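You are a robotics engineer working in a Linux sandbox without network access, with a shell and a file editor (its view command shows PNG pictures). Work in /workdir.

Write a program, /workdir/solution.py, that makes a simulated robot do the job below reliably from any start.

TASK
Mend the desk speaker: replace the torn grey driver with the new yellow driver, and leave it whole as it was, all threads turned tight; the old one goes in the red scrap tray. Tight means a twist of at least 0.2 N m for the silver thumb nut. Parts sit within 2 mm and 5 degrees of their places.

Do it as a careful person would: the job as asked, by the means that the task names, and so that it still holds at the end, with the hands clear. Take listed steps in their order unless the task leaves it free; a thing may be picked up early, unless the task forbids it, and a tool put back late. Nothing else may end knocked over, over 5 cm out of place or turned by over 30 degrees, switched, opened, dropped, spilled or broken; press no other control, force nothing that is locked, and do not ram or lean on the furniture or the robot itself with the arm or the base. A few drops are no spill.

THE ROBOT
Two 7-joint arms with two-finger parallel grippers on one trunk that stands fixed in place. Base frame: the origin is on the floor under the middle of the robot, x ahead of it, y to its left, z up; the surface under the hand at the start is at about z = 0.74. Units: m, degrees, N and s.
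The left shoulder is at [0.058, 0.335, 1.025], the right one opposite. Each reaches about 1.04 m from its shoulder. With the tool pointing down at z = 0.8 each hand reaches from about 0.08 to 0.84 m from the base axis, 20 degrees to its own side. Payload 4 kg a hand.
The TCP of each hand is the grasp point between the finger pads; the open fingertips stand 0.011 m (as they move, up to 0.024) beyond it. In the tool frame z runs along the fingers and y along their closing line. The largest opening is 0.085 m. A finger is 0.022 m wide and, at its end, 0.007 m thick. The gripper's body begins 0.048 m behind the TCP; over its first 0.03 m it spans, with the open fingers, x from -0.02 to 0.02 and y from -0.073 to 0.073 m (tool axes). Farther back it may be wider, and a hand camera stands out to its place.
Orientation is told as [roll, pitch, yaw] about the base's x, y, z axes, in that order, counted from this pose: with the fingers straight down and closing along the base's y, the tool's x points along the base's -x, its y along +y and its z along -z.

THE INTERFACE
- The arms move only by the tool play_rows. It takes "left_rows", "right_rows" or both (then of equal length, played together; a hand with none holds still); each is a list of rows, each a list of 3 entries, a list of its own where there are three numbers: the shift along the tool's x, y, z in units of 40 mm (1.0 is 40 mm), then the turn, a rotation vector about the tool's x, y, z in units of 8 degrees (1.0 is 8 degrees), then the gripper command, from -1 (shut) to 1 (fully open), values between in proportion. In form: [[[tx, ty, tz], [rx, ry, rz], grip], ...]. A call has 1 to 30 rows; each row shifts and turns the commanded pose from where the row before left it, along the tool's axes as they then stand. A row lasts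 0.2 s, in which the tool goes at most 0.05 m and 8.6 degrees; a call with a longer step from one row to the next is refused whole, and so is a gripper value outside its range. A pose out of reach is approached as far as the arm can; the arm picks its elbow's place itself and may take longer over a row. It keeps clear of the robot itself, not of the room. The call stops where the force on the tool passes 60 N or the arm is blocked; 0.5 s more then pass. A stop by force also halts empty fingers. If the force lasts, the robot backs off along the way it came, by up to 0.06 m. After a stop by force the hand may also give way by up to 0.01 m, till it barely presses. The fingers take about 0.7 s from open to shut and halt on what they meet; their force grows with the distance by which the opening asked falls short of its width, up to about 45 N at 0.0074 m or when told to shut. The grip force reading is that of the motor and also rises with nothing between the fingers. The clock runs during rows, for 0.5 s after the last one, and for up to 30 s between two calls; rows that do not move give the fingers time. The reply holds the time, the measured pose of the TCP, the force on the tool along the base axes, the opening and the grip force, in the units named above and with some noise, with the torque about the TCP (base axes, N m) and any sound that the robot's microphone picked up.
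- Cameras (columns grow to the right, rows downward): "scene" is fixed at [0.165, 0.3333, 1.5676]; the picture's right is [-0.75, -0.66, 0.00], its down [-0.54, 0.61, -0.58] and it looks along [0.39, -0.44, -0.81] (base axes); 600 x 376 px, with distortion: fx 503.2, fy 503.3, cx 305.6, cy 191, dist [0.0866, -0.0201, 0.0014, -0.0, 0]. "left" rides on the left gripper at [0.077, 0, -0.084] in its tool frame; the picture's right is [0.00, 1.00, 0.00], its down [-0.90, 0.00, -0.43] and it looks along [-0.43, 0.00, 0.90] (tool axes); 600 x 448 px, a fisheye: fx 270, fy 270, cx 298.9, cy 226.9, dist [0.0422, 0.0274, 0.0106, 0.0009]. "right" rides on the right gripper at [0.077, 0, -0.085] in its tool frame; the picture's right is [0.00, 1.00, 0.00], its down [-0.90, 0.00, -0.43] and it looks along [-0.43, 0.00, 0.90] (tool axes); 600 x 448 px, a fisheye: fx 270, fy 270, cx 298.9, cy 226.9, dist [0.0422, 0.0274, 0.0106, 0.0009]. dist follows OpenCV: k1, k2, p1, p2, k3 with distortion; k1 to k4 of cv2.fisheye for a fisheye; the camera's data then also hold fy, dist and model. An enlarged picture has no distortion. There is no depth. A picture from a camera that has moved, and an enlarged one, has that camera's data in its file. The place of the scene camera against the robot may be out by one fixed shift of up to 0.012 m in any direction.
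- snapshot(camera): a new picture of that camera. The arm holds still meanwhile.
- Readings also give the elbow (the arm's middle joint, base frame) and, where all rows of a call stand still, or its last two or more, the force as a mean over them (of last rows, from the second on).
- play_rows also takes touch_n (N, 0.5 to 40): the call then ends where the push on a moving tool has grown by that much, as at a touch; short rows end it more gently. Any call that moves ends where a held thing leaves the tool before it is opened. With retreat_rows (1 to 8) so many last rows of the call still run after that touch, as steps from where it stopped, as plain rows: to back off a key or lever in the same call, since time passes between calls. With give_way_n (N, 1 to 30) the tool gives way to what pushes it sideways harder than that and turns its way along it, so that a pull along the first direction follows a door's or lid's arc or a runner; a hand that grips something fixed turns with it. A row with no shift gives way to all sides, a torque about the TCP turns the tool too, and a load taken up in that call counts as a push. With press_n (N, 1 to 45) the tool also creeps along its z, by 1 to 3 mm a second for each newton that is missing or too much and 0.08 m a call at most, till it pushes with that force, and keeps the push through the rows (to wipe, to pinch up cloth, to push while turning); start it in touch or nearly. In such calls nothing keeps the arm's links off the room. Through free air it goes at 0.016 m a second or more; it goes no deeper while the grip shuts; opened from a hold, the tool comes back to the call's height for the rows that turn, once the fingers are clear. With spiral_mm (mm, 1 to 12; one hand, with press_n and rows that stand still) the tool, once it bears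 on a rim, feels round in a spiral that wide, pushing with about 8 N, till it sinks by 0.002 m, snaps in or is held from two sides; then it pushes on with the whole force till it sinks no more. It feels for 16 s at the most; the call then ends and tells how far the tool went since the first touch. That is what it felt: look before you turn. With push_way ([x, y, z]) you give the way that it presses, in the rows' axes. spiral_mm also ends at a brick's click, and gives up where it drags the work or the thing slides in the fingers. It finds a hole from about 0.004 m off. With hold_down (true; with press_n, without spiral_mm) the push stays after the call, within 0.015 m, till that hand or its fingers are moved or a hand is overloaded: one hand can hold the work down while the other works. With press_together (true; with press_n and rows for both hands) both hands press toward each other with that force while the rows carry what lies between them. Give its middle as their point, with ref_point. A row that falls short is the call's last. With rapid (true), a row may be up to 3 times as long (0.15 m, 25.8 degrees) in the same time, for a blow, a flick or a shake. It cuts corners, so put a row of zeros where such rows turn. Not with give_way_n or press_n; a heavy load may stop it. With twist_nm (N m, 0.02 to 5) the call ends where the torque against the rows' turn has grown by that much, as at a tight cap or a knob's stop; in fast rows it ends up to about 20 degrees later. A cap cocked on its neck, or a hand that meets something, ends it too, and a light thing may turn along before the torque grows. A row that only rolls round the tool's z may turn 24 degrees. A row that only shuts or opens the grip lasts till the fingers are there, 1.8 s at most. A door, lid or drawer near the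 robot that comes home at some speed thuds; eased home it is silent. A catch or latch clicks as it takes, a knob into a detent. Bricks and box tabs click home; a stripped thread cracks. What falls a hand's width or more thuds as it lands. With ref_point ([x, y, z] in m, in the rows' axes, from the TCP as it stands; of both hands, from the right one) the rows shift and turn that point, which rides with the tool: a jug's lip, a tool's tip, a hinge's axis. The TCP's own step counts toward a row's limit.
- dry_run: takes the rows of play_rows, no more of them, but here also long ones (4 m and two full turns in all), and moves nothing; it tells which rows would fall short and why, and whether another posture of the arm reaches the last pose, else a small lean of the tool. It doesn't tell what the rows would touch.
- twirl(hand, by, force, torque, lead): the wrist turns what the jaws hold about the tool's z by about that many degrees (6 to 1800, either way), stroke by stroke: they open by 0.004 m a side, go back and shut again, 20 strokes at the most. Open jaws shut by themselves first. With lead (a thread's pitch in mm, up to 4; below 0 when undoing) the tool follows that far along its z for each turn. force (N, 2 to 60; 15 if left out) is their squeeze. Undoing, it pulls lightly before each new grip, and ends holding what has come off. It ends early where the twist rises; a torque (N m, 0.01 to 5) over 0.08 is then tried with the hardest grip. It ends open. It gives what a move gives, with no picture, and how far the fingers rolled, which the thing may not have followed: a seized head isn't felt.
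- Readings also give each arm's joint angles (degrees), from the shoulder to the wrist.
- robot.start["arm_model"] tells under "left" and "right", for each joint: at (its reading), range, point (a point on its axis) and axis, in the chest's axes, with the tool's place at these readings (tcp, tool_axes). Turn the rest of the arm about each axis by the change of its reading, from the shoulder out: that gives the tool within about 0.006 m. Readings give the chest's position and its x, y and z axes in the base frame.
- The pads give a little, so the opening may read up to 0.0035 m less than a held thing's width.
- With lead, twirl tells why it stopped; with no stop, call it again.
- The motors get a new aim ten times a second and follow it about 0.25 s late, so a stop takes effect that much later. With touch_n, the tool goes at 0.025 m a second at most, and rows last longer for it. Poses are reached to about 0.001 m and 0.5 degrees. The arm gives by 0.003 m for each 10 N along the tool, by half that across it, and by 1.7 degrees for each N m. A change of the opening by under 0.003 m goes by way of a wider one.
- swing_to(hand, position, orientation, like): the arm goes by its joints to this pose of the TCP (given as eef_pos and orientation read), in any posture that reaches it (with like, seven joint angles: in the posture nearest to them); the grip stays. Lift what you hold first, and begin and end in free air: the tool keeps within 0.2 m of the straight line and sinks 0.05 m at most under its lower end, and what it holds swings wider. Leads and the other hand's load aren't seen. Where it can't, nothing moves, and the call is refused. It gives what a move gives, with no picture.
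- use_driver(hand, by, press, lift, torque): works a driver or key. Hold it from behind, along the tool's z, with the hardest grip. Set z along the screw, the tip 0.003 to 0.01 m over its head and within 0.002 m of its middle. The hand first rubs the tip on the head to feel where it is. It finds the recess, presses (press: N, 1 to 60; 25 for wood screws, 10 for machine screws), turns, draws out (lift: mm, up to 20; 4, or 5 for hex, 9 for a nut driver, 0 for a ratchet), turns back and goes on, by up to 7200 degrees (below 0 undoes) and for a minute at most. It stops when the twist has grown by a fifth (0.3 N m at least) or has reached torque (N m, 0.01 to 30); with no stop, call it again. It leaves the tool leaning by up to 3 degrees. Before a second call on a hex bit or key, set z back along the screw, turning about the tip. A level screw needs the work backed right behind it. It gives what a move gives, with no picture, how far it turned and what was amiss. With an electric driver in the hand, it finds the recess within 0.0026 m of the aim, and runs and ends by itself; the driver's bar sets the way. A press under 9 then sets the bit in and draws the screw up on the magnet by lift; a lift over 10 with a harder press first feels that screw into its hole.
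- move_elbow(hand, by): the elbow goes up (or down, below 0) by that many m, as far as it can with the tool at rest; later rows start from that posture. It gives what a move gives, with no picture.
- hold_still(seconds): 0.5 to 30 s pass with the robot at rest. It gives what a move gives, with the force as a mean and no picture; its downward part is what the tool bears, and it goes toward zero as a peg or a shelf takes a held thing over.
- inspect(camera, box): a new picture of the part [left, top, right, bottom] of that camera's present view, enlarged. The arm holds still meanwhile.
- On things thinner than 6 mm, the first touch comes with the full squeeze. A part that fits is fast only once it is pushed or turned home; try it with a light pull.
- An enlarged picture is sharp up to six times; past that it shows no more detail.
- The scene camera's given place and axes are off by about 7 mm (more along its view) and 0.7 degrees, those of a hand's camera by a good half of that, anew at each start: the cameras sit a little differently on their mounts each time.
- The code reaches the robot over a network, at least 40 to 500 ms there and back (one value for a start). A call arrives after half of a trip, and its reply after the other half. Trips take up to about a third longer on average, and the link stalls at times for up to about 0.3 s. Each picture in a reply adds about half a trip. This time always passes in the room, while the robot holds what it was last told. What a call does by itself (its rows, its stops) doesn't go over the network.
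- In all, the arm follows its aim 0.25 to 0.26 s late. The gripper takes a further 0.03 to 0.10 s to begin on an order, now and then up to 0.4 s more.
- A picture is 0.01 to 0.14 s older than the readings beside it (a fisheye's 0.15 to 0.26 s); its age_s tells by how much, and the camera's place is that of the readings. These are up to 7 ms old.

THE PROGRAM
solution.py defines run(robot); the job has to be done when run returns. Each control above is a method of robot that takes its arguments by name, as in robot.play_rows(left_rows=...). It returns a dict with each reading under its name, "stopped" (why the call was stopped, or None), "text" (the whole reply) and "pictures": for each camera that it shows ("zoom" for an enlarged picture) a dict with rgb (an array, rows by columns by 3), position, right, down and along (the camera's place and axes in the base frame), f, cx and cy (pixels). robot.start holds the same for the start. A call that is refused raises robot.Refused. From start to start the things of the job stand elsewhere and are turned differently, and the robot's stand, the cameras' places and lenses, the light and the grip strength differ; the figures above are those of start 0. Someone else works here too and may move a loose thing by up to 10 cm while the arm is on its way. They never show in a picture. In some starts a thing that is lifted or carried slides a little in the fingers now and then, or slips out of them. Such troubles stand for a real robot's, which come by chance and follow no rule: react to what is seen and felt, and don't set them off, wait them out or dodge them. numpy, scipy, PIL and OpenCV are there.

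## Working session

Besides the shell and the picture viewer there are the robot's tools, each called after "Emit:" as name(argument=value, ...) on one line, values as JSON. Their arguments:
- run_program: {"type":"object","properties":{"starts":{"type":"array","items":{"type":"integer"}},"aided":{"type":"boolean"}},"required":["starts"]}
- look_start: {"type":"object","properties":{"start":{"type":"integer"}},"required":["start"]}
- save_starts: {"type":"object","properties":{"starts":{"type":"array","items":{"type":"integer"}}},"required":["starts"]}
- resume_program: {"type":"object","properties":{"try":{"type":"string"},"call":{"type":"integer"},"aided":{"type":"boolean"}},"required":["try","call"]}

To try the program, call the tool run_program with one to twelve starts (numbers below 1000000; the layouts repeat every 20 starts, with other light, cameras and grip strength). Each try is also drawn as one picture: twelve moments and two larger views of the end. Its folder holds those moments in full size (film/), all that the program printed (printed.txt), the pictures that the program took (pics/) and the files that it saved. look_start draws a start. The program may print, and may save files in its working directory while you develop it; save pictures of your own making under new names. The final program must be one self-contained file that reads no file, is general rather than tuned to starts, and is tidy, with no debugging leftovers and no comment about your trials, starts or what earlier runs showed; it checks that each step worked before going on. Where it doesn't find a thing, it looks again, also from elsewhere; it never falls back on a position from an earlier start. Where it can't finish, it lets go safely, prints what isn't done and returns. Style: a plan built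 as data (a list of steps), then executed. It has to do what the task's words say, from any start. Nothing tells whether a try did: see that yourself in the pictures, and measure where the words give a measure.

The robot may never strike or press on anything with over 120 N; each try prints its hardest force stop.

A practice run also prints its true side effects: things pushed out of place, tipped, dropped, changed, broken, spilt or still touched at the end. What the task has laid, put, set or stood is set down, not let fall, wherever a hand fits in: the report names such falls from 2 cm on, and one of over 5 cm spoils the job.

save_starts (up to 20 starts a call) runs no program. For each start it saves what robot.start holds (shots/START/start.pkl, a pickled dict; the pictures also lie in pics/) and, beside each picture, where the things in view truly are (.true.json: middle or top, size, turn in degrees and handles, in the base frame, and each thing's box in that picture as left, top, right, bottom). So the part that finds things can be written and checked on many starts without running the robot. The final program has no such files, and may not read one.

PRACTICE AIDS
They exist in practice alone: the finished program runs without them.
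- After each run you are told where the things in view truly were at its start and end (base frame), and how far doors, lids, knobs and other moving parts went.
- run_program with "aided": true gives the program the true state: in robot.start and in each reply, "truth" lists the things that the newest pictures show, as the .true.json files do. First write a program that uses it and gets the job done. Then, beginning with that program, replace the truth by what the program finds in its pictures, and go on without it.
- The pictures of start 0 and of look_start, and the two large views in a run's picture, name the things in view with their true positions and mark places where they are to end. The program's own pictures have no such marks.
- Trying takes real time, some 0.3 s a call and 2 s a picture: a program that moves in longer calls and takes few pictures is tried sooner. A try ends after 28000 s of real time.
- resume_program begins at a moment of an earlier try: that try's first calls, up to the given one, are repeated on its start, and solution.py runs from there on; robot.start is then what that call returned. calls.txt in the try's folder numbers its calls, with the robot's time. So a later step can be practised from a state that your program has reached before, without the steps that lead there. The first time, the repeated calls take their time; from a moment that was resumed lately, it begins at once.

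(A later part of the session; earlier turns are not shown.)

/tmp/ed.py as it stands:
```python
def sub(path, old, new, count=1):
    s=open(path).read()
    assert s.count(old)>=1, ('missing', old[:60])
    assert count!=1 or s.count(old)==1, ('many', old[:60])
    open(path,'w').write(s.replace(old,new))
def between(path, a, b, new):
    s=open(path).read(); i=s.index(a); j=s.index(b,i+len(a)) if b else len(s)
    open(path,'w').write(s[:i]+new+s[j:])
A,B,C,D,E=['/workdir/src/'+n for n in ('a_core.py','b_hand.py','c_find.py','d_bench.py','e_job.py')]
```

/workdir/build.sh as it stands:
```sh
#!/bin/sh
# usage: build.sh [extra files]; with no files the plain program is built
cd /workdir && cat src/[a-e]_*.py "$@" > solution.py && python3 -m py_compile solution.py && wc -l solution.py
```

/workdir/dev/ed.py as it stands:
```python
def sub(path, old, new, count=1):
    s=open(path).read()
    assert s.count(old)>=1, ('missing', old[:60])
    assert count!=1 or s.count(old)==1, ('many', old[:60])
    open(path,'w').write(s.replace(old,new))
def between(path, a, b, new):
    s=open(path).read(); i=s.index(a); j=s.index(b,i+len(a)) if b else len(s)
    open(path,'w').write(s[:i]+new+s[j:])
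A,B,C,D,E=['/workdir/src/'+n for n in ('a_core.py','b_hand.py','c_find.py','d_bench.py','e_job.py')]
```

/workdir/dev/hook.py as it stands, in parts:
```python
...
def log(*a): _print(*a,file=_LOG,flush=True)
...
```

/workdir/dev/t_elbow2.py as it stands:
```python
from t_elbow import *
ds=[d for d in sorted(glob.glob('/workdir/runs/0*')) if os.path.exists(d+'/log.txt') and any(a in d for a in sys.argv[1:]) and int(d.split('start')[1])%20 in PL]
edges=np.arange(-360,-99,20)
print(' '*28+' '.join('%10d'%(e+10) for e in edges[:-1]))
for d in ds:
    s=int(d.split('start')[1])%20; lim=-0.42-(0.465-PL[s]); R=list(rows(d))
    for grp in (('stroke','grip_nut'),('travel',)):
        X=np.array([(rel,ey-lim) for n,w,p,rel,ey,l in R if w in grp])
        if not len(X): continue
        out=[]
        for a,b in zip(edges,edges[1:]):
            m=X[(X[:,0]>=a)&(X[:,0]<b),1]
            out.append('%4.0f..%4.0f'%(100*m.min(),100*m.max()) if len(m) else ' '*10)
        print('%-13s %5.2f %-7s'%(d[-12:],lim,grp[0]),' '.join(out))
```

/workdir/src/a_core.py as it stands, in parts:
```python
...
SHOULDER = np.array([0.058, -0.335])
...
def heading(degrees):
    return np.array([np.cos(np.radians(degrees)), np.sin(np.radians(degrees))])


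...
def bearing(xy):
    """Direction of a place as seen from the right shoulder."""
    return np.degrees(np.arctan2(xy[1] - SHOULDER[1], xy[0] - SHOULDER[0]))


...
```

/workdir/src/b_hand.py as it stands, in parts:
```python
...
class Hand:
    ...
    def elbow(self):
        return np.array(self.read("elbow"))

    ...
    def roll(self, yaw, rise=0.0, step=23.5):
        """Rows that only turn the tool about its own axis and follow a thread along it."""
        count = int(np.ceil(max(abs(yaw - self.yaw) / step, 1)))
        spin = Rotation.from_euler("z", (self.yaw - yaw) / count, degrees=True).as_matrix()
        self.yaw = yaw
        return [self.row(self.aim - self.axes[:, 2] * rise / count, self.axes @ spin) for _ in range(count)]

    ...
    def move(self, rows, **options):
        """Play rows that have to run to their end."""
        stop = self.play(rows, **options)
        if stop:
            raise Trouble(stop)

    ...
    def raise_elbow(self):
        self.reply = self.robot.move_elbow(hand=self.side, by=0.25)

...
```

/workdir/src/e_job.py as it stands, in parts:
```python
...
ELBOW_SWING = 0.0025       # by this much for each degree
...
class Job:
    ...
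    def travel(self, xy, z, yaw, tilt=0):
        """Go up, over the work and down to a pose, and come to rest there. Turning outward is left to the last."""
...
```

```bash
cd /workdir/dev && cat > el.sh <<'EOF'
#!/bin/sh
sed -e 's/ F \[.*g 0[^ ]* [^ ]*//' $1/log.txt | grep -v "view\|fit\|search" | cut -c1-${2:-200}
EOF
chmod +x el.sh; ./el.sh ../runs/051_start7 230 | sed -n 1,62p; python3 t_elbow.py 051 | tail -2
```

```text
== stow left hand sim 0 real 0
  1 stow_left_    4.4 [0.3299 0.4197 1.0816] y0 e [-0.1 -0.3  1.6] [-0.3 -0.2  0.1] J [-98, 25, -107, 102, 23, 86, 167] el [0.02, 0.5, 1.41]  
== survey sim 4 real 2
  2 travel        9.3 [ 0.4705 -0.0832  1.0385] y-199 e [ 0.5  1.1 -1.5] [-0.4  0.1 -0.1] J [64, 31, 56, 78, -25, 84, -28] el [0.16, -0.14, 1.39]  
  3 turn_to      10.7 [ 0.4702 -0.084   1.0399] y-154 e [ 0.2  0.3 -0.1] [-0.   0.1  0.3] J [44, 24, 20, 78, -8, 80, 3] el [0.19, -0.21, 1.41]  
  4 travel       12.2 [ 0.4701 -0.0841  1.0395] y-154 e [ 0.1  0.2 -0.5] [ 0.   0.1 -0. ] J [44, 24, 20, 78, -8, 80, 3] el [0.19, -0.21, 1.41]  
== calibrate sim 12 real 7
  6 travel       14.9 [ 0.411  -0.0924  1.0098] y-196 e [-0.2  0.2 -0.2] [ 0.2 -0.1  0.1] J [54, 18, 28, 93, -9, 71, -40] el [0.14, -0.23, 1.42]  
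  7 turn_to      16.3 [ 0.4114 -0.0924  1.0099] y-151 e [ 0.2  0.2 -0.1] [-0.1 -0.2  0.3] J [30, 18, -6, 92, 2, 70, -6] el [0.17, -0.27, 1.42]  
  8 travel       17.8 [ 0.4111 -0.0922  1.0097] y-151 e [-0.1  0.4 -0.3] [-0.1 -0.   0. ] J [30, 18, -5, 92, 2, 70, -6] el [0.18, -0.27, 1.42]  
 10 travel       20.0 [ 0.4239 -0.0231  0.8999] y-190 e [-0.1 -0.3 -0.1] [ 0.1  0.1 -0.2] J [42, 31, 2, 93, -2, 56, -48] el [0.23, -0.19, 1.38]  
 11 turn_to      21.8 [ 0.4237 -0.0236  0.8998] y-122 e [-0.3 -0.8 -0.2] [-0.1 -0.1  0.3] J [10, 40, -50, 92, 34, 63, -11] el [0.33, -0.29, 1.35]  
 12 turn_to      22.8 [ 0.4232 -0.0233  0.8999] y-120 e [-0.8 -0.5 -0.1] [-0.  -0.1 -0.1] J [10, 41, -50, 92, 34, 63, -9] el [0.33, -0.29, 1.35]  
 13 travel       24.3 [ 0.4232 -0.0232  0.8998] y-120 e [-0.8 -0.4 -0.2] [-0.  -0.1 -0.1] J [10, 41, -50, 92, 34, 63, -9] el [0.33, -0.29, 1.35]  
 15 travel       27.9 [ 0.4121 -0.0936  0.9596] y-216 e [ 0.9 -1.  -0.4] [0.1 0.  0. ] J [50, 21, 23, 99, -9, 62, -60] el [0.16, -0.22, 1.42]  
 17 travel       31.5 [ 0.4065 -0.1146  0.8957] y-318 e [-0.5  0.6 -0.3] [ 0.1 -0.1  0.1] J [81, 54, 91, 109, -55, 80, -113] el [0.12, 0.01, 1.27]  
 19 ELBOW        35.5 [ 0.4067 -0.1146  0.8955] y-318 e [ 0.2  0.  -0.2] [ 0.   0.  -0.1] J [39, 24, 10, 107, -5, 50, -164] el [0.19, -0.22, 1.41]  []
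 20 ELBOW        36.5 [ 0.4065 -0.1146  0.8954] y-318 e [-0.2  0.  -0.1] [-0.1  0.1  0.1] J [39, 24, 10, 107, -6, 50, -164] el [0.19, -0.22, 1.41]  []
 21 travel       38.7 [ 0.4087 -0.0902  0.9222] y-295 e [ 0.1 -0.5  0.2] [ 0.  -0.1  0.1] J [38, 23, 5, 102, -2, 55, -147] el [0.19, -0.23, 1.41]  
 22 travel       41.5 [ 0.4502 -0.2797  0.9032] y-222 e [0.2 0.3 1.2] [0.2 0.2 0.1] J [2, 22, -7, 108, 3, 50, -52] el [0.21, -0.33, 1.41]  
 23 turn_to      42.4 [ 0.4503 -0.2795  0.9029] y-207 e [0.3 0.5 0.9] [-0.1  0.   0.1] J [-8, 23, -21, 108, 11, 50, -45] el [0.22, -0.36, 1.41]  
 24 ELBOW        43.5 [ 0.4501 -0.2799  0.9027] y-207 e [-0.2 -0.4 -0.2] [ 0.   0.1 -0.1] J [-8, 23, -21, 108, 11, 50, -45] el [0.22, -0.36, 1.41]  []
 25 turn_to      44.5 [ 0.4506 -0.2811  0.9031] y-192 e [ 0.6 -1.1  1.1] [-0.2 -0.1  0. ] J [-17, 25, -32, 108, 17, 52, -36] el [0.23, -0.39, 1.41]  
 26 ELBOW        45.9 [ 0.4502 -0.2807  0.9031] y-192 e [-0.4  0.4  0. ] [0.  0.1 0. ] J [-10, 24, -23, 108, 12, 50, -31] el [0.23, -0.36, 1.41]  []
 27 turn_to      46.9 [ 0.4504 -0.2806  0.9024] y-182 e [ 0.4 -0.6  0.4] [-0.2 -0.1  0. ] J [-12, 24, -25, 108, 13, 50, -22] el [0.22, -0.37, 1.41]  
 28 ELBOW        48.6 [ 0.4502 -0.2804  0.9023] y-182 e [-0.2  0.2 -0.1] [-0.  -0.  -0.1] J [4, 22, -4, 109, 2, 49, -11] el [0.22, -0.32, 1.42]  []
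 29 travel       50.2 [ 0.4503 -0.2804  0.9023] y-182 e [ 0.3 -0.4  0.3] [-0.2 -0.1 -0.1] J [4, 22, -4, 109, 2, 49, -11] el [0.22, -0.32, 1.42]  
 30 travel       54.7 [ 0.4081 -0.0889  0.9222] y-295 e [-0.5  0.8  0.2] [ 0.1 -0.  -0.3] J [75, 33, 62, 103, -32, 64, -117] el [0.13, -0.1, 1.37]  
 31 travel       57.7 [ 0.4503 -0.2806  0.8996] y-222 e [ 0.3 -0.6 -2.4] [0.  0.  0.2] J [37, 25, 41, 110, -21, 52, -27] el [0.21, -0.23, 1.4]  
 32 turn_to      59.1 [ 0.4499 -0.2805  0.9017] y-169 e [-0.1 -0.5 -0.3] [-0.2 -0.2  0.2] J [7, 22, 0, 109, 0, 49, 4] el [0.21, -0.32, 1.42]  
 33 turn_to      60.1 [ 0.4504 -0.2806  0.9016] y-152 e [ 0.4 -0.6 -0.4] [0.  0.  0.5] J [-4, 23, -14, 109, 7, 50, 14] el [0.22, -0.35, 1.41]  
 34 ELBOW        61.1 [ 0.4501 -0.2806  0.9012] y-152 e [-0.3  0.  -0.4] [ 0.   0.1 -0.3] J [-4, 23, -14, 109, 7, 50, 14] el [0.22, -0.35, 1.41]  []
 35 turn_to      62.1 [ 0.45   -0.2805  0.9012] y-137 e [ 0.  -0.5 -0.8] [-0.1  0.1  0.2] J [-12, 24, -26, 108, 14, 51, 23] el [0.23, -0.37, 1.41]  
 36 ELBOW        63.7 [ 0.4498 -0.2806  0.9012] y-137 e [-0.2 -0.1  0. ] [ 0.  -0.  -0.3] J [0, 22, -9, 109, 5, 50, 31] el [0.22, -0.33, 1.41]  []
 37 turn_to      64.7 [ 0.45   -0.2805  0.9014] y-122 e [ 0.  -0.5 -0.6] [-0.1 -0.   0. ] J [-8, 23, -20, 108, 10, 50, 41] el [0.22, -0.36, 1.41]  
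 38 ELBOW        65.7 [ 0.4499 -0.2805  0.9014] y-122 e [-0.1  0.   0. ] [ 0.1  0.1 -0.2] J [-8, 23, -20, 108, 10, 50, 40] el [0.22, -0.36, 1.41]  []
 39 travel       67.3 [ 0.4499 -0.2805  0.9014] y-122 e [-0.1 -0.5 -0.6] [-0.1  0.1 -0.2] J [-8, 23, -20, 108, 10, 50, 40] el [0.22, -0.36, 1.41]  
 40 travel       72.7 [ 0.4085 -0.0901  0.9225] y-295 e [-0.1 -0.4  0.5] [0.  0.1 0.1] J [74, 32, 60, 103, -31, 63, -118] el [0.13, -0.11, 1.38]  
 41 travel       75.5 [ 0.3814 -0.2799  0.9026] y-220 e [1.4 0.1 0.6] [0.4 0.2 0.2] J [43, 16, 43, 122, -16, 47, -30] el [0.15, -0.25, 1.43]  
 42 turn_to      76.8 [ 0.3805 -0.2802  0.9034] y-180 e [ 0.5 -0.2  1.4] [ 0.1 -0.   0.4] J [22, 14, 16, 121, -6, 46, -2] el [0.16, -0.3, 1.44]  
 43 travel       78.4 [ 0.3808 -0.2802  0.9033] y-180 e [ 0.8 -0.2  1.3] [0.1 0.1 0.3] J [22, 14, 16, 121, -6, 46, -2] el [0.16, -0.3, 1.44]  
 44 travel       82.8 [ 0.4076 -0.0902  0.9219] y-295 e [-1.  -0.5 -0.1] [ 0.1 -0.   0.1] J [83, 46, 84, 104, -48, 76, -102] el [0.11, -0.03, 1.31]  
 45 travel       85.6 [ 0.3807 -0.2796  0.9018] y-220 e [ 0.7  0.4 -0.2] [ 0.2 -0.2  0.3] J [59, 23, 67, 123, -28, 51, -16] el [0.15, -0.19, 1.41]  
 46 turn_to      87.2 [ 0.3807 -0.2797  0.9022] y-153 e [0.7 0.3 0.2] [ 0.  -0.2  0.2] J [22, 14, 16, 121, -5, 45, 24] el [0.16, -0.3, 1.43]  
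 47 turn_to      88.3 [ 0.3805 -0.2796  0.9021] y-129 e [0.5 0.4 0.1] [ 0.1 -0.2  0.2] J [18, 14, 11, 121, -4, 45, 47] el [0.16, -0.31, 1.43]  
 48 turn_to      89.3 [ 0.3803 -0.2794  0.902 ] y-120 e [0.3 0.6 0. ] [ 0.1 -0.3  0. ] J [16, 14, 9, 121, -3, 45, 54] el [0.16, -0.31, 1.43]  
 49 travel       90.8 [ 0.3803 -0.2794  0.902 ] y-120 e [0.3 0.6 0. ] [ 0.1 -0.2 -0.1] J [16, 14, 9, 121, -3, 45, 54] el [0.16, -0.31, 1.43]  
 50 travel       96.1 [ 0.4094 -0.0905  0.9201] y-295 e [ 0.8 -0.8 -1.9] [-0.2  0.1  0.1] J [81, 43, 79, 103, -44, 73, -105] el [0.12, -0.04, 1.33]  
 51 travel       98.8 [ 0.5503 -0.2822  0.9015] y-224 e [ 0.3 -2.2 -0.5] [ 0.2 -0.1  0.2] J [36, 40, 52, 91, -34, 66, -19] el [0.29, -0.17, 1.34]  
 52 turn_to     100.0 [ 0.5501 -0.281   0.9022] y-184 e [ 0.1 -1.   0.2] [ 0.3 -0.1  0.5] J [20, 34, 24, 90, -15, 59, 5] el [0.28, -0.26, 1.38]  
 53 travel      101.6 [ 0.55  -0.281  0.902] y-184 e [ 0. -1.  0.] [ 0.3 -0.   0.1] J [20, 34, 24, 90, -16, 59, 4] el [0.28, -0.25, 1.38]  
 54 travel      106.6 [ 0.4095 -0.0902  0.9225] y-295 e [ 0.9 -0.5  0.5] [-0.1  0.   0. ] J [80, 40, 74, 103, -41, 70, -109] el [0.11, -0.06, 1.34]  
 55 travel      109.2 [ 0.5495 -0.2779  0.9019] y-224 e [-0.5  2.1 -0.1] [-0.   0.3  0.1] J [35, 39, 48, 91, -31, 65, -23] el [0.28, -0.19, 1.35]  
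 56 turn_to     111.0 [ 0.55   -0.2797  0.9033] y-154 e [0.  0.3 1.3] [0.2 0.1 0.1] J [3, 33, -4, 89, 2, 58, 19] el [0.29, -0.32, 1.38]  
 57 turn_to     112.0 [ 0.5504 -0.2793  0.9018] y-138 e [ 0.4  0.7 -0.2] [0.  0.1 0.2] J [-4, 34, -16, 89, 10, 59, 28] el [0.29, -0.35, 1.37]  
 58 ELBOW       113.1 [ 0.5504 -0.2794  0.9025] y-138 e [ 0.  -0.1  0.7] [-0.   0.  -0.2] J [-4, 34, -16, 89, 10, 59, 28] el [0.29, -0.36, 1.37]  []
 59 turn_to     114.0 [ 0.5499 -0.2799  0.9025] y-124 e [-0.1  0.1  0.5] [-0.   0.1  0.2] J [-11, 36, -27, 89, 18, 60, 36] el [0.3, -0.38, 1.37]  
 60 ELBOW       115.5 [ 0.5498 -0.2798  0.9024] y-124 e [-0.1  0.1 -0.1] [ 0.1 -0.1 -0.2] J [-6, 34, -18, 89, 12, 59, 41] el [0.29, -0.36, 1.37]  []
 61 travel      117.0 [ 0.5499 -0.2799  0.9024] y-124 e [-0.1  0.1  0.4] [0.1 0.1 0. ] J [-6, 34, -18, 89, 12, 59, 41] el [0.29, -0.36, 1.37]  
 62 ELBOW       118.0 [ 0.5499 -0.2799  0.9024] y-124 e [0. 0. 0.] [0. 0. 0.] J [-6, 34, -18, 89, 12, 59, 41] el [0.29, -0.36, 1.37]  []
 63 travel      123.7 [ 0.3482 -0.2578  0.9598] y-330 e [ 0.2  0.3 -0.2] [ 0.   0.  -0.1] J [83, 34, 104, 120, -35, 72, -115] el [0.1, -0.09, 1.37]  
 65 travel      126.3 [ 0.4109 -0.3096  0.9595] y-311 e [ 0.2  0.4 -0.5] [ 0.1 -0.2  0. ] J [62, 30, 86, 112, -32, 69, -95] el [0.17, -0.15, 1.39]  
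/051_start17 lim -0.52 edge-lim 0.115 take_postu 0.00(-1) turn_to 0.01(-215) travel 0.03(-230)
s/051_start7 lim -0.42 edge-lim 0.110 turn_to 0.03(-199) ELBOW 0.06(-214) travel 0.06(-129)
```

```bash
cd /workdir/dev && ./el.sh ../runs/051_start17 230 | sed -e 's/ e \[.*\] J/ J/' | sed -n 1,38p; echo; ./el.sh ../runs/051_start7 230 | sed -e 's/ e \[.*\] J/ J/' | sed -n '63,$p'
```

```text
== stow left hand sim 0 real 0
  1 stow_left_    4.0 [0.3303 0.4221 1.0816] y0 J [-99, 23, -106, 102, 22, 85, 170] el [0.02, 0.48, 1.41]  
== survey sim 4 real 1
  2 take_postu    5.1 [ 0.4347 -0.3245  1.1022] y0 J [122, -34, 82, 89, 34, 95, 143] el [0.19, -0.52, 1.38]  
  4 travel       16.7 [ 0.4682 -0.1948  1.0401] y-212 J [18, 17, 0, 87, 0, 76, -49] el [0.18, -0.29, 1.43]  
  5 turn_to      17.9 [ 0.4696 -0.1956  1.0398] y-175 J [-4, 20, -31, 86, 10, 76, -22] el [0.2, -0.34, 1.42]  
  6 ELBOW        19.7 [ 0.4697 -0.1956  1.0395] y-175 J [12, 18, -8, 87, 2, 76, -15] el [0.19, -0.31, 1.43]  []
  7 turn_to      20.7 [ 0.4693 -0.1964  1.0395] y-167 J [11, 18, -10, 87, 3, 76, -7] el [0.19, -0.31, 1.43]  
  8 travel       22.3 [ 0.4693 -0.1962  1.0395] y-167 J [11, 18, -10, 87, 3, 76, -7] el [0.19, -0.31, 1.43]  
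== calibrate sim 22 real 11
 10 travel       24.7 [ 0.4921 -0.1951  1.0081] y-167 J [11, 22, -9, 86, 3, 72, -7] el [0.22, -0.31, 1.41]  
 12 travel       27.2 [ 0.5364 -0.1387  0.902 ] y-208 J [22, 35, 1, 85, 0, 60, -49] el [0.28, -0.24, 1.37]  
 13 turn_to      28.9 [ 0.5376 -0.1403  0.9018] y-138 J [-6, 45, -51, 84, 36, 68, -8] el [0.35, -0.37, 1.32]  
 14 travel       30.5 [ 0.5373 -0.14    0.9018] y-138 J [-6, 45, -51, 84, 36, 68, -8] el [0.35, -0.37, 1.33]  
 16 travel       34.2 [ 0.4926 -0.1946  0.9608] y-232 J [32, 24, 22, 93, -10, 64, -60] el [0.21, -0.24, 1.41]  
 18 travel       37.7 [ 0.4769 -0.2127  0.8963] y-334 J [63, 56, 90, 104, -57, 83, -115] el [0.23, -0.02, 1.25]  
 20 ELBOW        41.4 [ 0.477  -0.2128  0.8965] y-334 J [32, 27, 23, 103, -13, 53, -156] el [0.23, -0.23, 1.4]  []
 21 ELBOW        42.4 [ 0.4769 -0.2127  0.8964] y-334 J [32, 27, 23, 103, -13, 53, -156] el [0.23, -0.23, 1.4]  []
 22 travel       44.6 [ 0.4928 -0.196   0.9229] y-312 J [29, 27, 18, 96, -10, 58, -140] el [0.23, -0.24, 1.4]  
 23 travel       47.7 [ 0.4496 -0.3757  0.9023] y-236 J [-44, 32, -55, 108, 32, 56, -80] el [0.21, -0.49, 1.38]  
 24 turn_to      48.7 [ 0.4503 -0.3752  0.9018] y-221 J [-47, 35, -60, 108, 36, 58, -69] el [0.21, -0.51, 1.37]  
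 25 ELBOW        50.6 [ 0.4504 -0.3751  0.9017] y-221 J [-29, 25, -30, 108, 16, 51, -50] el [0.21, -0.42, 1.41]  []
 26 turn_to      51.6 [ 0.4502 -0.3748  0.9021] y-206 J [-37, 28, -42, 108, 23, 53, -42] el [0.21, -0.45, 1.4]  
 27 ELBOW        53.5 [ 0.4501 -0.3748  0.9022] y-206 J [-19, 22, -16, 109, 8, 50, -27] el [0.21, -0.39, 1.42]  []
 28 turn_to      54.5 [ 0.45   -0.3754  0.9024] y-196 J [-20, 23, -18, 109, 9, 50, -18] el [0.21, -0.39, 1.41]  
 29 travel       56.1 [ 0.4502 -0.3751  0.9024] y-196 J [-20, 23, -18, 109, 9, 50, -18] el [0.21, -0.39, 1.41]  
 30 travel       60.3 [ 0.4931 -0.1961  0.9239] y-312 J [62, 48, 81, 98, -48, 78, -105] el [0.22, -0.06, 1.31]  
 31 travel       63.2 [ 0.4478 -0.3752  0.9016] y-236 J [5, 21, 16, 110, -8, 50, -41] el [0.21, -0.32, 1.42]  
 32 turn_to      64.7 [ 0.4495 -0.3754  0.9013] y-183 J [-27, 24, -27, 109, 14, 50, -10] el [0.21, -0.41, 1.41]  
 33 ELBOW        66.3 [ 0.4487 -0.3752  0.9009] y-183 J [-14, 22, -9, 109, 4, 49, 0] el [0.21, -0.37, 1.41]  []
 34 turn_to      67.5 [ 0.4496 -0.3752  0.9025] y-150 J [-34, 26, -37, 108, 20, 52, 18] el [0.21, -0.44, 1.4]  
 35 ELBOW        68.9 [ 0.4491 -0.3752  0.9022] y-150 J [-26, 24, -27, 108, 14, 51, 23] el [0.21, -0.41, 1.41]  []
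 36 turn_to      69.9 [ 0.4489 -0.375   0.9022] y-136 J [-30, 25, -32, 108, 17, 52, 34] el [0.21, -0.42, 1.41]  
 37 ELBOW        71.3 [ 0.4489 -0.3751  0.902 ] y-136 J [-24, 24, -23, 108, 12, 50, 39] el [0.21, -0.4, 1.41]  []
 38 travel       72.8 [ 0.4489 -0.3751  0.9019] y-136 J [-24, 24, -23, 108, 12, 50, 39] el [0.21, -0.4, 1.41]  
 39 travel       78.2 [ 0.4933 -0.1958  0.923 ] y-312 J [56, 37, 62, 97, -36, 68, -116] el [0.21, -0.12, 1.36]  
 40 travel       81.0 [ 0.3779 -0.3747  0.9022] y-237 J [29, 17, 47, 122, -16, 47, -30] el [0.17, -0.28, 1.43]  
 41 turn_to      82.2 [ 0.3794 -0.3749  0.9018] y-197 J [8, 14, 19, 122, -6, 46, -2] el [0.17, -0.32, 1.43]  

 67 travel      129.4 [ 0.5043 -0.3094  1.0121] y-267 J [44, 30, 66, 90, -28, 78, -62] el [0.22, -0.19, 1.39]  
 69 travel      132.4 [ 0.5554 -0.3086  1.0394] y-222 J [32, 32, 52, 75, -24, 85, -24] el [0.26, -0.22, 1.38]  
 71 travel      133.9 [ 0.5594 -0.2389  1.0389] y-219 J [38, 34, 51, 72, -25, 86, -29] el [0.25, -0.19, 1.37]  
 72 turn_to     135.5 [ 0.5608 -0.2392  1.0392] y-169 J [14, 28, 8, 71, -4, 81, 4] el [0.26, -0.29, 1.4]  
 73 travel      137.0 [ 0.5601 -0.2393  1.0392] y-169 J [15, 28, 8, 71, -4, 81, 4] el [0.25, -0.29, 1.4]  
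 75 travel      139.2 [ 0.502  -0.1586  1.0101] y-208 J [30, 24, 14, 83, -6, 74, -44] el [0.21, -0.25, 1.41]  
 76 turn_to     140.5 [ 0.5034 -0.158   1.0118] y-163 J [7, 26, -22, 81, 10, 75, -12] el [0.24, -0.32, 1.4]  
 77 ELBOW       141.6 [ 0.5025 -0.1575  1.0107] y-163 J [7, 26, -22, 81, 10, 75, -13] el [0.24, -0.31, 1.4]  []
 78 turn_to     142.6 [ 0.503  -0.1579  1.0107] y-144 J [-1, 29, -36, 81, 17, 76, 0] el [0.26, -0.34, 1.39]  
 79 ELBOW       144.0 [ 0.5027 -0.1576  1.0112] y-144 J [5, 27, -25, 81, 11, 75, 5] el [0.25, -0.32, 1.4]  []
 80 turn_to     144.9 [ 0.5026 -0.1577  1.0114] y-138 J [4, 27, -27, 81, 12, 75, 11] el [0.25, -0.32, 1.4]  
 81 ELBOW       146.5 [ 0.5025 -0.1575  1.0113] y-138 J [13, 25, -12, 81, 5, 74, 16] el [0.24, -0.29, 1.41]  []
 82 travel      148.0 [ 0.5026 -0.1577  1.0113] y-138 J [13, 25, -12, 81, 5, 74, 16] el [0.24, -0.29, 1.41]  
 84 travel      150.8 [ 0.3711 -0.1384  0.9602] y-198 J [28, 14, -4, 108, 1, 58, -50] el [0.15, -0.29, 1.43]  
 85 turn_to     152.0 [ 0.3714 -0.1373  0.96  ] y-169 J [12, 15, -25, 107, 7, 59, -28] el [0.17, -0.31, 1.43]  
 86 ELBOW       153.0 [ 0.3714 -0.1375  0.96  ] y-169 J [12, 15, -24, 107, 7, 59, -28] el [0.17, -0.32, 1.43]  []
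 87 turn_to     153.9 [ 0.3712 -0.1376  0.9599] y-151 J [1, 18, -39, 107, 13, 60, -16] el [0.18, -0.34, 1.43]  
 88 ELBOW       155.6 [ 0.3711 -0.1374  0.9599] y-151 J [15, 15, -21, 107, 6, 59, -9] el [0.16, -0.31, 1.43]  []
 89 turn_to     156.6 [ 0.371  -0.1373  0.9595] y-130 J [3, 17, -37, 107, 12, 60, 6] el [0.18, -0.33, 1.43]  
 90 ELBOW       158.4 [ 0.3709 -0.1374  0.9594] y-130 J [20, 14, -14, 108, 4, 59, 14] el [0.16, -0.3, 1.43]  []
 91 turn_to     159.4 [ 0.371  -0.1374  0.9596] y-128 J [20, 14, -15, 108, 4, 59, 16] el [0.16, -0.3, 1.43]  
 92 travel      161.1 [ 0.371  -0.1373  0.9596] y-128 J [20, 14, -15, 108, 4, 59, 16] el [0.16, -0.3, 1.43]  
 94 travel      165.9 [ 0.3385 -0.0913  0.9615] y-304 J [97, 47, 100, 109, -46, 84, -110] el [0.03, -0.02, 1.31]  
 96 travel      169.8 [ 0.4728 -0.2602  1.0411] y-220 J [32, 17, 30, 89, -9, 76, -40] el [0.17, -0.27, 1.43]  
 97 turn_to     171.1 [ 0.4715 -0.2608  1.041 ] y-183 J [12, 16, 3, 89, -1, 76, -11] el [0.17, -0.31, 1.43]  
 98 turn_to     172.1 [ 0.471  -0.2598  1.0402] y-175 J [11, 16, 2, 89, 0, 75, -4] el [0.17, -0.31, 1.43]  
 99 travel      173.7 [ 0.4708 -0.2604  1.0403] y-175 J [11, 16, 2, 89, 0, 75, -4] el [0.17, -0.31, 1.43]  
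101 travel      178.1 [ 0.4983 -0.3096  1.039 ] y-327 J [49, 34, 80, 87, -34, 88, -116] el [0.23, -0.16, 1.37]  
103 travel      181.9 [ 0.4733 -0.1108  1.0383] y-231 J [38, 22, 15, 80, -6, 78, -74] el [0.19, -0.24, 1.41]  
105 travel      185.5 [ 0.3904 -0.2607  1.0387] y-317 J [81, 16, 87, 104, -16, 76, -127] el [0.09, -0.21, 1.42]  
107 travel      189.0 [ 0.4001 -0.3105  1.0408] y-246 J [41, 6, 42, 103, -4, 73, -63] el [0.1, -0.3, 1.44]  
109 travel      191.1 [ 0.4996 -0.1585  1.0405] y-208 J [40, 24, 30, 79, -12, 80, -39] el [0.2, -0.22, 1.41]  
110 turn_to     192.5 [ 0.4992 -0.1591  1.0405] y-163 J [18, 23, -5, 79, 2, 78, -6] el [0.22, -0.28, 1.41]  
111 travel      194.0 [ 0.4992 -0.1593  1.0406] y-163 J [18, 23, -4, 79, 2, 78, -6] el [0.22, -0.28, 1.41]  
113 travel      198.6 [ 0.3911 -0.1819  1.042 ] y-295 J [81, 16, 73, 100, -15, 76, -120] el [0.09, -0.21, 1.43]  
115 travel      201.5 [ 0.4992 -0.3093  1.0377] y-227 J [36, 23, 50, 86, -18, 79, -32] el [0.2, -0.23, 1.41]  
116 turn_to     202.8 [ 0.4995 -0.3091  1.0396] y-182 J [14, 19, 16, 85, -5, 77, 1] el [0.2, -0.3, 1.43]  
117 travel      204.4 [ 0.4993 -0.3088  1.0391] y-182 J [14, 19, 16, 85, -5, 77, 1] el [0.2, -0.3, 1.42]  
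```

```bash
cd /workdir/dev && cat > p052.py <<'EOF'
from ed import *
between(E,'''    def turn_to(self, yaw):''','''    def travel(''','''    def mind_elbow(self):
        """Raise the elbow if it has swung out past the mat, toward the wall."""
        hand = self.hand
        if hand.elbow[1] < self.bench.edge and (hand.elbow[:2] - SHOULDER) @ heading(bearing(hand.aim) - 90) > 0.03:
            hand.raise_elbow()

    def turn_to(self, yaw):
        """Roll the hand to a yaw; outward only as far at a time as the elbow has room."""
        hand = self.hand
        self.mind_elbow()
        while abs(yaw - hand.yaw) > 1:
            room = hand.elbow[1] - self.bench.edge + 0.05
            hand.move(hand.roll(min(yaw, hand.yaw + max(room / ELBOW_SWING, 15))), trust=0)
            self.mind_elbow()

''')
EOF
python3 p052.py && cd .. && ./build.sh dev/hook.py
```

```text
1850 solution.py
```

Emit:
run_program(starts=[245,247,17,14], aided=true)

```text
start 245: the program ran to its end; ended at 1270 s after 715 calls; force stops 0; side effects: none; picture: runs/052_start245/film.png
truly, at the start (base frame, m): wooden speaker cabinet middle [0.386, -0.219, 0.796], turned -65.0 degrees; new yellow driver middle [0.512, -0.338, 0.758], turned -90.0 degrees; black clamp plate middle [0.375, -0.197, 0.82], turned -65.0 degrees; silver grille middle [0.375, -0.197, 0.826], turned -65.0 degrees; red rubber washer middle [0.355, -0.155, 0.835], turned -65.0 degrees; red rubber washer middle [0.396, -0.24, 0.835], turned -65.0 degrees; silver thumb nut middle [0.355, -0.155, 0.847], turned -65.0 degrees; silver thumb nut middle [0.396, -0.24, 0.847], turned -65.0 degrees; torn grey driver middle [0.375, -0.197, 0.8], turned -65.0 degrees; scrap top [0.428, 0.063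, 0.744], turned 55.0 degrees; red scrap tray middle [0.428, 0.063, 0.755], turned 55.0 degrees; desk speaker leaflet middle [0.668, -0.147, 0.873], turned -88.0 degrees
truly, at the end (base frame, m): wooden speaker cabinet middle [0.383, -0.217, 0.796], turned -64.0 degrees; new yellow driver middle [0.372, -0.196, 0.8], turned -92.0 degrees; black clamp plate middle [0.372, -0.196, 0.82], turned -64.0 degrees; silver grille middle [0.373, -0.196, 0.826], turned -65.0 degrees; red rubber washer middle [0.352, -0.154, 0.835], turned -66.0 degrees; red rubber washer middle [0.393, -0.238, 0.835], turned -57.0 degrees; silver thumb nut middle [0.352, -0.153, 0.847], turned 75.0 degrees; silver thumb nut middle [0.393, -0.238, 0.847], turned -11.0 degrees; torn grey driver middle [0.432, 0.063, 0.762], turned -64.0 degrees; scrap top [0.433, 0.063, 0.744], turned 55.0 degrees; black thumb nut middle [0.282, 0.489, 0.747], turned -90.0 degrees; red silicone pad middle [0.325, 0.355, 0.744], turned 0.0 degrees; yellow buffer middle [0.342, 0.5, 0.746], turned -90.0 degrees; black thumb nut middle [0.282, 0.551, 0.747], turned -90.0 degrees; yellow buffer middle [0.342, 0.555, 0.746], turned -90.0 degrees; red scrap tray middle [0.433, 0.063, 0.755], turned 55.0 degrees
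394 remove clamp plate: stopped in row 5 (right hand): the held thing left the tool; the commanded pose is now the measured one
534 install clamp plate: stopped in row 12 (right hand): the held thing left the tool; the commanded pose is now the measured one
642 install clamp plate: the fingers met something over the clamp plate
1270 The speaker is mended.

start 247: the program ran to its end; ended at 1015 s after 571 calls; force stops 0; side effects: none; picture: runs/052_start247/film.png
truly, at the start (base frame, m): wooden speaker cabinet middle [0.409, -0.09, 0.796], turned -100.0 degrees; new yellow driver middle [0.48, -0.182, 0.758], turned -77.0 degrees; black clamp plate middle [0.413, -0.066, 0.82], turned -100.0 degrees; silver grille middle [0.413, -0.066, 0.826], turned -100.0 degrees; red rubber washer middle [0.422, -0.02, 0.835], turned -100.0 degrees; red rubber washer middle [0.405, -0.113, 0.835], turned -100.0 degrees; silver thumb nut middle [0.422, -0.02, 0.847], turned -100.0 degrees; silver thumb nut middle [0.405, -0.113, 0.847], turned -100.0 degrees; torn grey driver middle [0.413, -0.066, 0.8], turned -100.0 degrees; scrap top [0.431, 0.127, 0.744], turned 103.0 degrees; red scrap tray middle [0.431, 0.127, 0.755], turned 103.0 degrees; desk speaker leaflet middle [0.686, -0.084, 0.873], turned -101.0 degrees; red silicone pad middle [0.375, 0.455, 0.744], turned 0.0 degrees
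truly, at the end (base frame, m): wooden speaker cabinet middle [0.408, -0.09, 0.796], turned -102.0 degrees; new yellow driver middle [0.414, -0.067, 0.8], turned -165.0 degrees; black clamp plate middle [0.413, -0.066, 0.82], turned -103.0 degrees; silver grille middle [0.413, -0.066, 0.826], turned -103.0 degrees; red rubber washer middle [0.423, -0.021, 0.835], turned -168.0 degrees; red rubber washer middle [0.403, -0.113, 0.835], turned -84.0 degrees; silver thumb nut middle [0.423, -0.02, 0.847], turned -142.0 degrees; silver thumb nut middle [0.403, -0.113, 0.847], turned -84.0 degrees; torn grey driver middle [0.43, 0.126, 0.762], turned -100.0 degrees; scrap top [0.431, 0.127, 0.744], turned 103.0 degrees; red scrap tray middle [0.431, 0.127, 0.755], turned 103.0 degrees; red silicone pad middle [0.375, 0.455, 0.744], turned 0.0 degrees; desk speaker leaflet middle [0.686, -0.084, 0.873], turned -101.0 degrees; black thumb nut middle [0.332, 0.589, 0.747], turned -90.0 degrees; yellow buffer middle [0.392, 0.6, 0.746], turned -90.0 degrees; press plate middle [0.545, 0.465, 0.757], turned -90.0 degrees
1015 The speaker is mended.

start 17: the program ran to its end; ended at 1068 s after 591 calls; force stops 0; side effects: none; picture: runs/052_start17/film.png
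truly, at the start (base frame, m): wooden speaker cabinet middle [0.493, -0.196, 0.796], turned -128.0 degrees; new yellow driver middle [0.52, -0.348, 0.758], turned -110.0 degrees; black clamp plate middle [0.508, -0.177, 0.82], turned -128.0 degrees; silver grille middle [0.508, -0.177, 0.826], turned -128.0 degrees; red rubber washer middle [0.537, -0.141, 0.835], turned -128.0 degrees; red rubber washer middle [0.478, -0.214, 0.835], turned -128.0 degrees; silver thumb nut middle [0.537, -0.141, 0.847], turned -128.0 degrees; silver thumb nut middle [0.478, -0.214, 0.847], turned -128.0 degrees; torn grey driver middle [0.508, -0.177, 0.8], turned -128.0 degrees; scrap top [0.517, 0.079, 0.744], turned -58.0 degrees; desk speaker leaflet middle [0.732, 0.004, 0.873], turned -90.0 degrees; red scrap tray middle [0.517, 0.079, 0.755], turned -58.0 degrees; press plate middle [0.545, 0.365, 0.757], turned -90.0 degrees
truly, at the end (base frame, m): wooden speaker cabinet middle [0.493, -0.194, 0.796], turned -130.0 degrees; new yellow driver middle [0.508, -0.174, 0.8], turned -150.0 degrees; black clamp plate middle [0.508, -0.175, 0.82], turned -130.0 degrees; silver grille middle [0.508, -0.175, 0.826], turned -130.0 degrees; red rubber washer middle [0.538, -0.14, 0.835], turned -124.0 degrees; red rubber washer middle [0.477, -0.212, 0.835], turned -123.0 degrees; silver thumb nut middle [0.538, -0.139, 0.847], turned -69.0 degrees; silver thumb nut middle [0.478, -0.211, 0.847], turned 119.0 degrees; torn grey driver middle [0.517, 0.079, 0.762], turned -113.0 degrees; scrap top [0.517, 0.079, 0.744], turned -58.0 degrees; desk speaker leaflet middle [0.732, 0.004, 0.873], turned -90.0 degrees; black thumb nut middle [0.332, 0.489, 0.747], turned -90.0 degrees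; red silicone pad middle [0.375, 0.355, 0.744], turned 0.0 degrees; yellow buffer middle [0.392, 0.5, 0.746], turned -90.0 degrees; black thumb nut middle [0.332, 0.551, 0.747], turned -90.0 degrees; red scrap tray middle [0.517, 0.079, 0.755], turned -58.0 degrees
512 install inner washer: the inner washer isn't where it was seen
1068 The speaker is mended.

start 14: the program ran to its end; ended at 930 s after 547 calls; force stops 0; side effects: none; picture: runs/052_start14/film.png
truly, at the start (base frame, m): wooden speaker cabinet middle [0.403, -0.348, 0.796], turned -68.0 degrees; new yellow driver middle [0.453, -0.466, 0.758], turned -91.0 degrees; black clamp plate middle [0.394, -0.325, 0.82], turned -68.0 degrees; silver grille middle [0.394, -0.325, 0.826], turned -68.0 degrees; red rubber washer middle [0.377, -0.282, 0.835], turned -68.0 degrees; red rubber washer middle [0.412, -0.369, 0.835], turned -68.0 degrees; silver thumb nut middle [0.377, -0.282, 0.847], turned -68.0 degrees; silver thumb nut middle [0.412, -0.369, 0.847], turned -68.0 degrees; torn grey driver middle [0.394, -0.325, 0.8], turned -68.0 degrees; scrap top [0.419, -0.073, 0.744], turned 180.0 degrees; red scrap tray middle [0.419, -0.073, 0.755], turned 180.0 degrees; red silicone pad middle [0.325, 0.205, 0.744], turned 0.0 degrees; press plate middle [0.495, 0.215, 0.757], turned -90.0 degrees; desk speaker leaflet middle [0.646, -0.244, 0.873], turned -78.0 degrees
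truly, at the end (base frame, m): wooden speaker cabinet middle [0.403, -0.344, 0.796], turned -71.0 degrees; new yellow driver middle [0.395, -0.321, 0.8], turned -95.0 degrees; black clamp plate middle [0.396, -0.321, 0.82], turned -70.0 degrees; silver grille middle [0.395, -0.32, 0.826], turned -71.0 degrees; red rubber washer middle [0.38, -0.276, 0.835], turned -69.0 degrees; red rubber washer middle [0.41, -0.365, 0.835], turned -92.0 degrees; silver thumb nut middle [0.379, -0.277, 0.847], turned -9.0 degrees; silver thumb nut middle [0.411, -0.365, 0.847], turned 102.0 degrees; torn grey driver middle [0.419, -0.074, 0.762], turned -65.0 degrees; scrap top [0.419, -0.073, 0.744], turned 180.0 degrees; yellow buffer middle [0.342, 0.405, 0.746], turned -90.0 degrees; desk speaker leaflet middle [0.646, -0.244, 0.873], turned -78.0 degrees; black thumb nut middle [0.282, 0.401, 0.747], turned -90.0 degrees; yellow buffer middle [0.342, 0.35, 0.746], turned -90.0 degrees; black thumb nut middle [0.282, 0.339, 0.747], turned -90.0 degrees; red scrap tray middle [0.419, -0.073, 0.755], turned 180.0 degrees
930 The speaker is mended.
```

```bash
cd /workdir/dev && python3 t_elbow.py 052 | tail -4; python3 t_elbow2.py 052; for d in ../runs/052*; do echo $d $(grep -c ELBOW $d/log.txt) $(grep -c "blocked" $d/log.txt); done; ./el.sh ../runs/052_start245 230 | sed -e 's/ e \[.*\] J/ J/' | sed -n '/== start nut inner/,/== run down/p'
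```

```text
/052_start14 lim -0.67 edge-lim 0.110 turn_to 0.06(-192) grip_nut 0.11(-189) travel 0.11(-160)
/052_start17 lim -0.52 edge-lim 0.115 take_postu 0.00(-1) turn_to 0.08(-200) grip_nut 0.13(-190)
052_start245 lim -0.52 edge-lim 0.115 turn_to 0.08(-221) stroke 0.13(-190) grip_nut 0.13(-189)
052_start247 lim -0.42 edge-lim 0.115 turn_to 0.08(-191) travel 0.11(-229) grip_nut 0.11(-189)
                                  -350       -330       -310       -290       -270       -250       -230       -210       -190       -170       -150       -130       -110
/052_start14  -0.67 stroke    41..  62              24..  41   37..  45              35..  35   35..  35   32..  34   11..  35                                            
/052_start14  -0.67 travel    41..  42              34..  52   45..  47   27..  49   25..  44   23..  38   26..  26   25..  35   11..  11                                 
/052_start17  -0.52 stroke    44..  52              22..  41   40..  47              27..  28              18..  23   13..  32                                            
/052_start17  -0.52 travel    33..  50   33..  47   27..  43   49..  49   28..  44   27..  27   14..  40              15..  32   15..  15                                 
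052_start245  -0.52 stroke    31..  51   41..  41   21..  30   28..  34              28..  28   24..  26   20..  20   13..  25                                            
052_start245  -0.52 travel    29..  46              24..  43   32..  45   20..  47   17..  40   15..  48              15..  44   13..  42   22..  40                      
052_start247  -0.42 stroke    34..  45   35..  35   20..  35   30..  38   25..  25              20..  20   16..  17   11..  23                                            
052_start247  -0.42 travel    32..  41   31..  42   22..  38   20..  37   39..  39   18..  24   11..  33   19..  19   13..  24              17..  17                      
../runs/052_start14 8 0
../runs/052_start17 13 0
../runs/052_start245 10 0
../runs/052_start247 16 0
== start nut inner nut sim 851 real 779
462 travel      855.1 [ 0.3988 -0.3803  0.803 ] y-243 J [2, 29, 13, 125, -14, 28, -40] el [0.26, -0.33, 1.39]  
464 lower_over  856.5 [ 0.3994 -0.3781  0.7832] y-243 J [1, 32, 12, 126, -15, 24, -39] el [0.28, -0.33, 1.38]  
465 lower_over  858.1 [ 0.3987 -0.3781  0.7659] y-243 J [-1, 34, 10, 126, -17, 20, -38] el [0.3, -0.34, 1.37]  
466 lift        859.4 [ 0.3991 -0.3779  0.7657] y-243 J [-1, 35, 10, 126, -17, 20, -38] el [0.3, -0.34, 1.37]  
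467 travel      861.7 [ 0.3958 -0.2365  0.8976] y-214 J [22, 17, 8, 117, -3, 46, -46] el [0.18, -0.29, 1.43]  
468 turn_to     862.8 [ 0.3968 -0.237   0.8976] y-174 J [-1, 19, -20, 117, 9, 46, -18] el [0.19, -0.34, 1.43]  
469 travel      864.3 [ 0.3965 -0.2377  0.8886] y-174 J [-1, 20, -20, 117, 9, 44, -19] el [0.2, -0.34, 1.42]  
471 insert      865.9 [ 0.3953 -0.239   0.8812] y-174 J [-1, 20, -20, 118, 10, 43, -19] el [0.21, -0.34, 1.42]  
472 insert      867.6 [ 0.3949 -0.2388  0.8714] y-174 J [0, 21, -19, 119, 11, 41, -20] el [0.21, -0.33, 1.42] STOP  the force on the tool changed by as much as was asked; the  
473 grip_nut    869.0 [ 0.3949 -0.2388  0.8713] y-174 J [0, 21, -19, 119, 11, 41, -20] el [0.21, -0.33, 1.42]  
474 stroke      872.8 [ 0.3947 -0.2389  0.8707] y-294 J [25, 20, 13, 120, -7, 40, -122] el [0.19, -0.27, 1.42]  
475 grip_nut    874.1 [ 0.3941 -0.2378  0.8707] y-294 J [26, 20, 13, 120, -6, 41, -122] el [0.19, -0.27, 1.42]  
476 turn_to     875.7 [ 0.3941 -0.2388  0.8708] y-221 J [-18, 27, -44, 118, 27, 45, -84] el [0.24, -0.39, 1.4]  
477 turn_to     876.8 [ 0.3939 -0.2387  0.8712] y-196 J [-22, 29, -50, 118, 31, 47, -62] el [0.24, -0.41, 1.4]  
478 ELBOW       879.1 [ 0.3939 -0.2385  0.8709] y-196 J [9, 20, -8, 120, 4, 41, -35] el [0.2, -0.31, 1.42]  []
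479 turn_to     880.0 [ 0.394  -0.2385  0.8713] y-174 J [-4, 22, -25, 119, 14, 42, -23] el [0.22, -0.35, 1.42]  
480 grip_nut    881.1 [ 0.394  -0.239   0.8712] y-174 J [-4, 22, -25, 119, 14, 42, -23] el [0.22, -0.35, 1.42]  
481 stroke      884.9 [ 0.3952 -0.2376  0.8706] y-294 J [22, 20, 8, 120, -4, 40, -125] el [0.19, -0.28, 1.42]  
482 grip_nut    886.7 [ 0.3932 -0.2398  0.8703] y-294 J [21, 20, 8, 120, -4, 41, -124] el [0.2, -0.28, 1.42]  
483 turn_to     888.2 [ 0.3928 -0.24    0.8701] y-225 J [-18, 27, -44, 119, 27, 45, -87] el [0.24, -0.4, 1.4]  
484 turn_to     889.3 [ 0.3916 -0.2388  0.87  ] y-201 J [-21, 29, -50, 119, 30, 46, -68] el [0.24, -0.41, 1.4]  
485 ELBOW       891.6 [ 0.3917 -0.2392  0.8701] y-201 J [8, 20, -9, 120, 5, 41, -41] el [0.21, -0.31, 1.42]  []
486 turn_to     892.7 [ 0.3922 -0.2397  0.87  ] y-174 J [2, 21, -16, 119, 9, 41, -18] el [0.21, -0.33, 1.42]  
487 grip_nut    893.8 [ 0.3925 -0.2392  0.87  ] y-174 J [3, 21, -16, 119, 8, 41, -18] el [0.21, -0.33, 1.42]  
488 stroke      897.6 [ 0.3953 -0.2376  0.8688] y-294 J [27, 20, 16, 120, -9, 40, -119] el [0.2, -0.27, 1.42]  
489 grip_nut    898.9 [ 0.3925 -0.2408  0.8691] y-294 J [28, 20, 16, 120, -8, 41, -120] el [0.19, -0.26, 1.42]  
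490 turn_to     900.5 [ 0.3926 -0.2413  0.8686] y-217 J [-16, 26, -41, 119, 25, 44, -78] el [0.23, -0.39, 1.4]  
491 turn_to     901.5 [ 0.3917 -0.2408  0.868 ] y-190 J [-21, 29, -49, 119, 31, 46, -57] el [0.25, -0.41, 1.39]  
492 ELBOW       903.1 [ 0.392  -0.2404  0.8683] y-190 J [-8, 24, -31, 119, 18, 42, -44] el [0.22, -0.36, 1.41]  []
493 turn_to     904.0 [ 0.3917 -0.2397  0.8689] y-174 J [-16, 26, -41, 119, 25, 44, -36] el [0.23, -0.39, 1.41]  
494 grip_nut    905.1 [ 0.392  -0.2393  0.8681] y-174 J [-16, 26, -41, 119, 25, 44, -35] el [0.23, -0.39, 1.41]  
495 stroke      908.9 [ 0.3949 -0.2385  0.8665] y-294 J [11, 21, -6, 120, 4, 39, -133] el [0.21, -0.3, 1.42]  
496 comes_off   910.0 [ 0.3949 -0.2386  0.8666] y-294 J [11, 21, -6, 120, 4, 39, -133] el [0.21, -0.3, 1.42]  
497 comes_off   911.5 [ 0.3945 -0.2389  0.8668] y-294 J [11, 21, -6, 120, 3, 39, -133] el [0.21, -0.31, 1.42]  
498 comes_off   912.9 [ 0.392  -0.2407  0.8666] y-294 J [11, 21, -6, 120, 3, 40, -133] el [0.21, -0.31, 1.42]  
499 comes_off   914.4 [ 0.3923 -0.24    0.8675] y-294 J [11, 21, -6, 120, 3, 40, -133] el [0.21, -0.31, 1.42]  
500 comes_off   915.3 [ 0.3928 -0.2406  0.8667] y-294 J [10, 21, -6, 120, 3, 40, -132] el [0.21, -0.31, 1.42]  
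== run down inner nut sim 915 real 835
```

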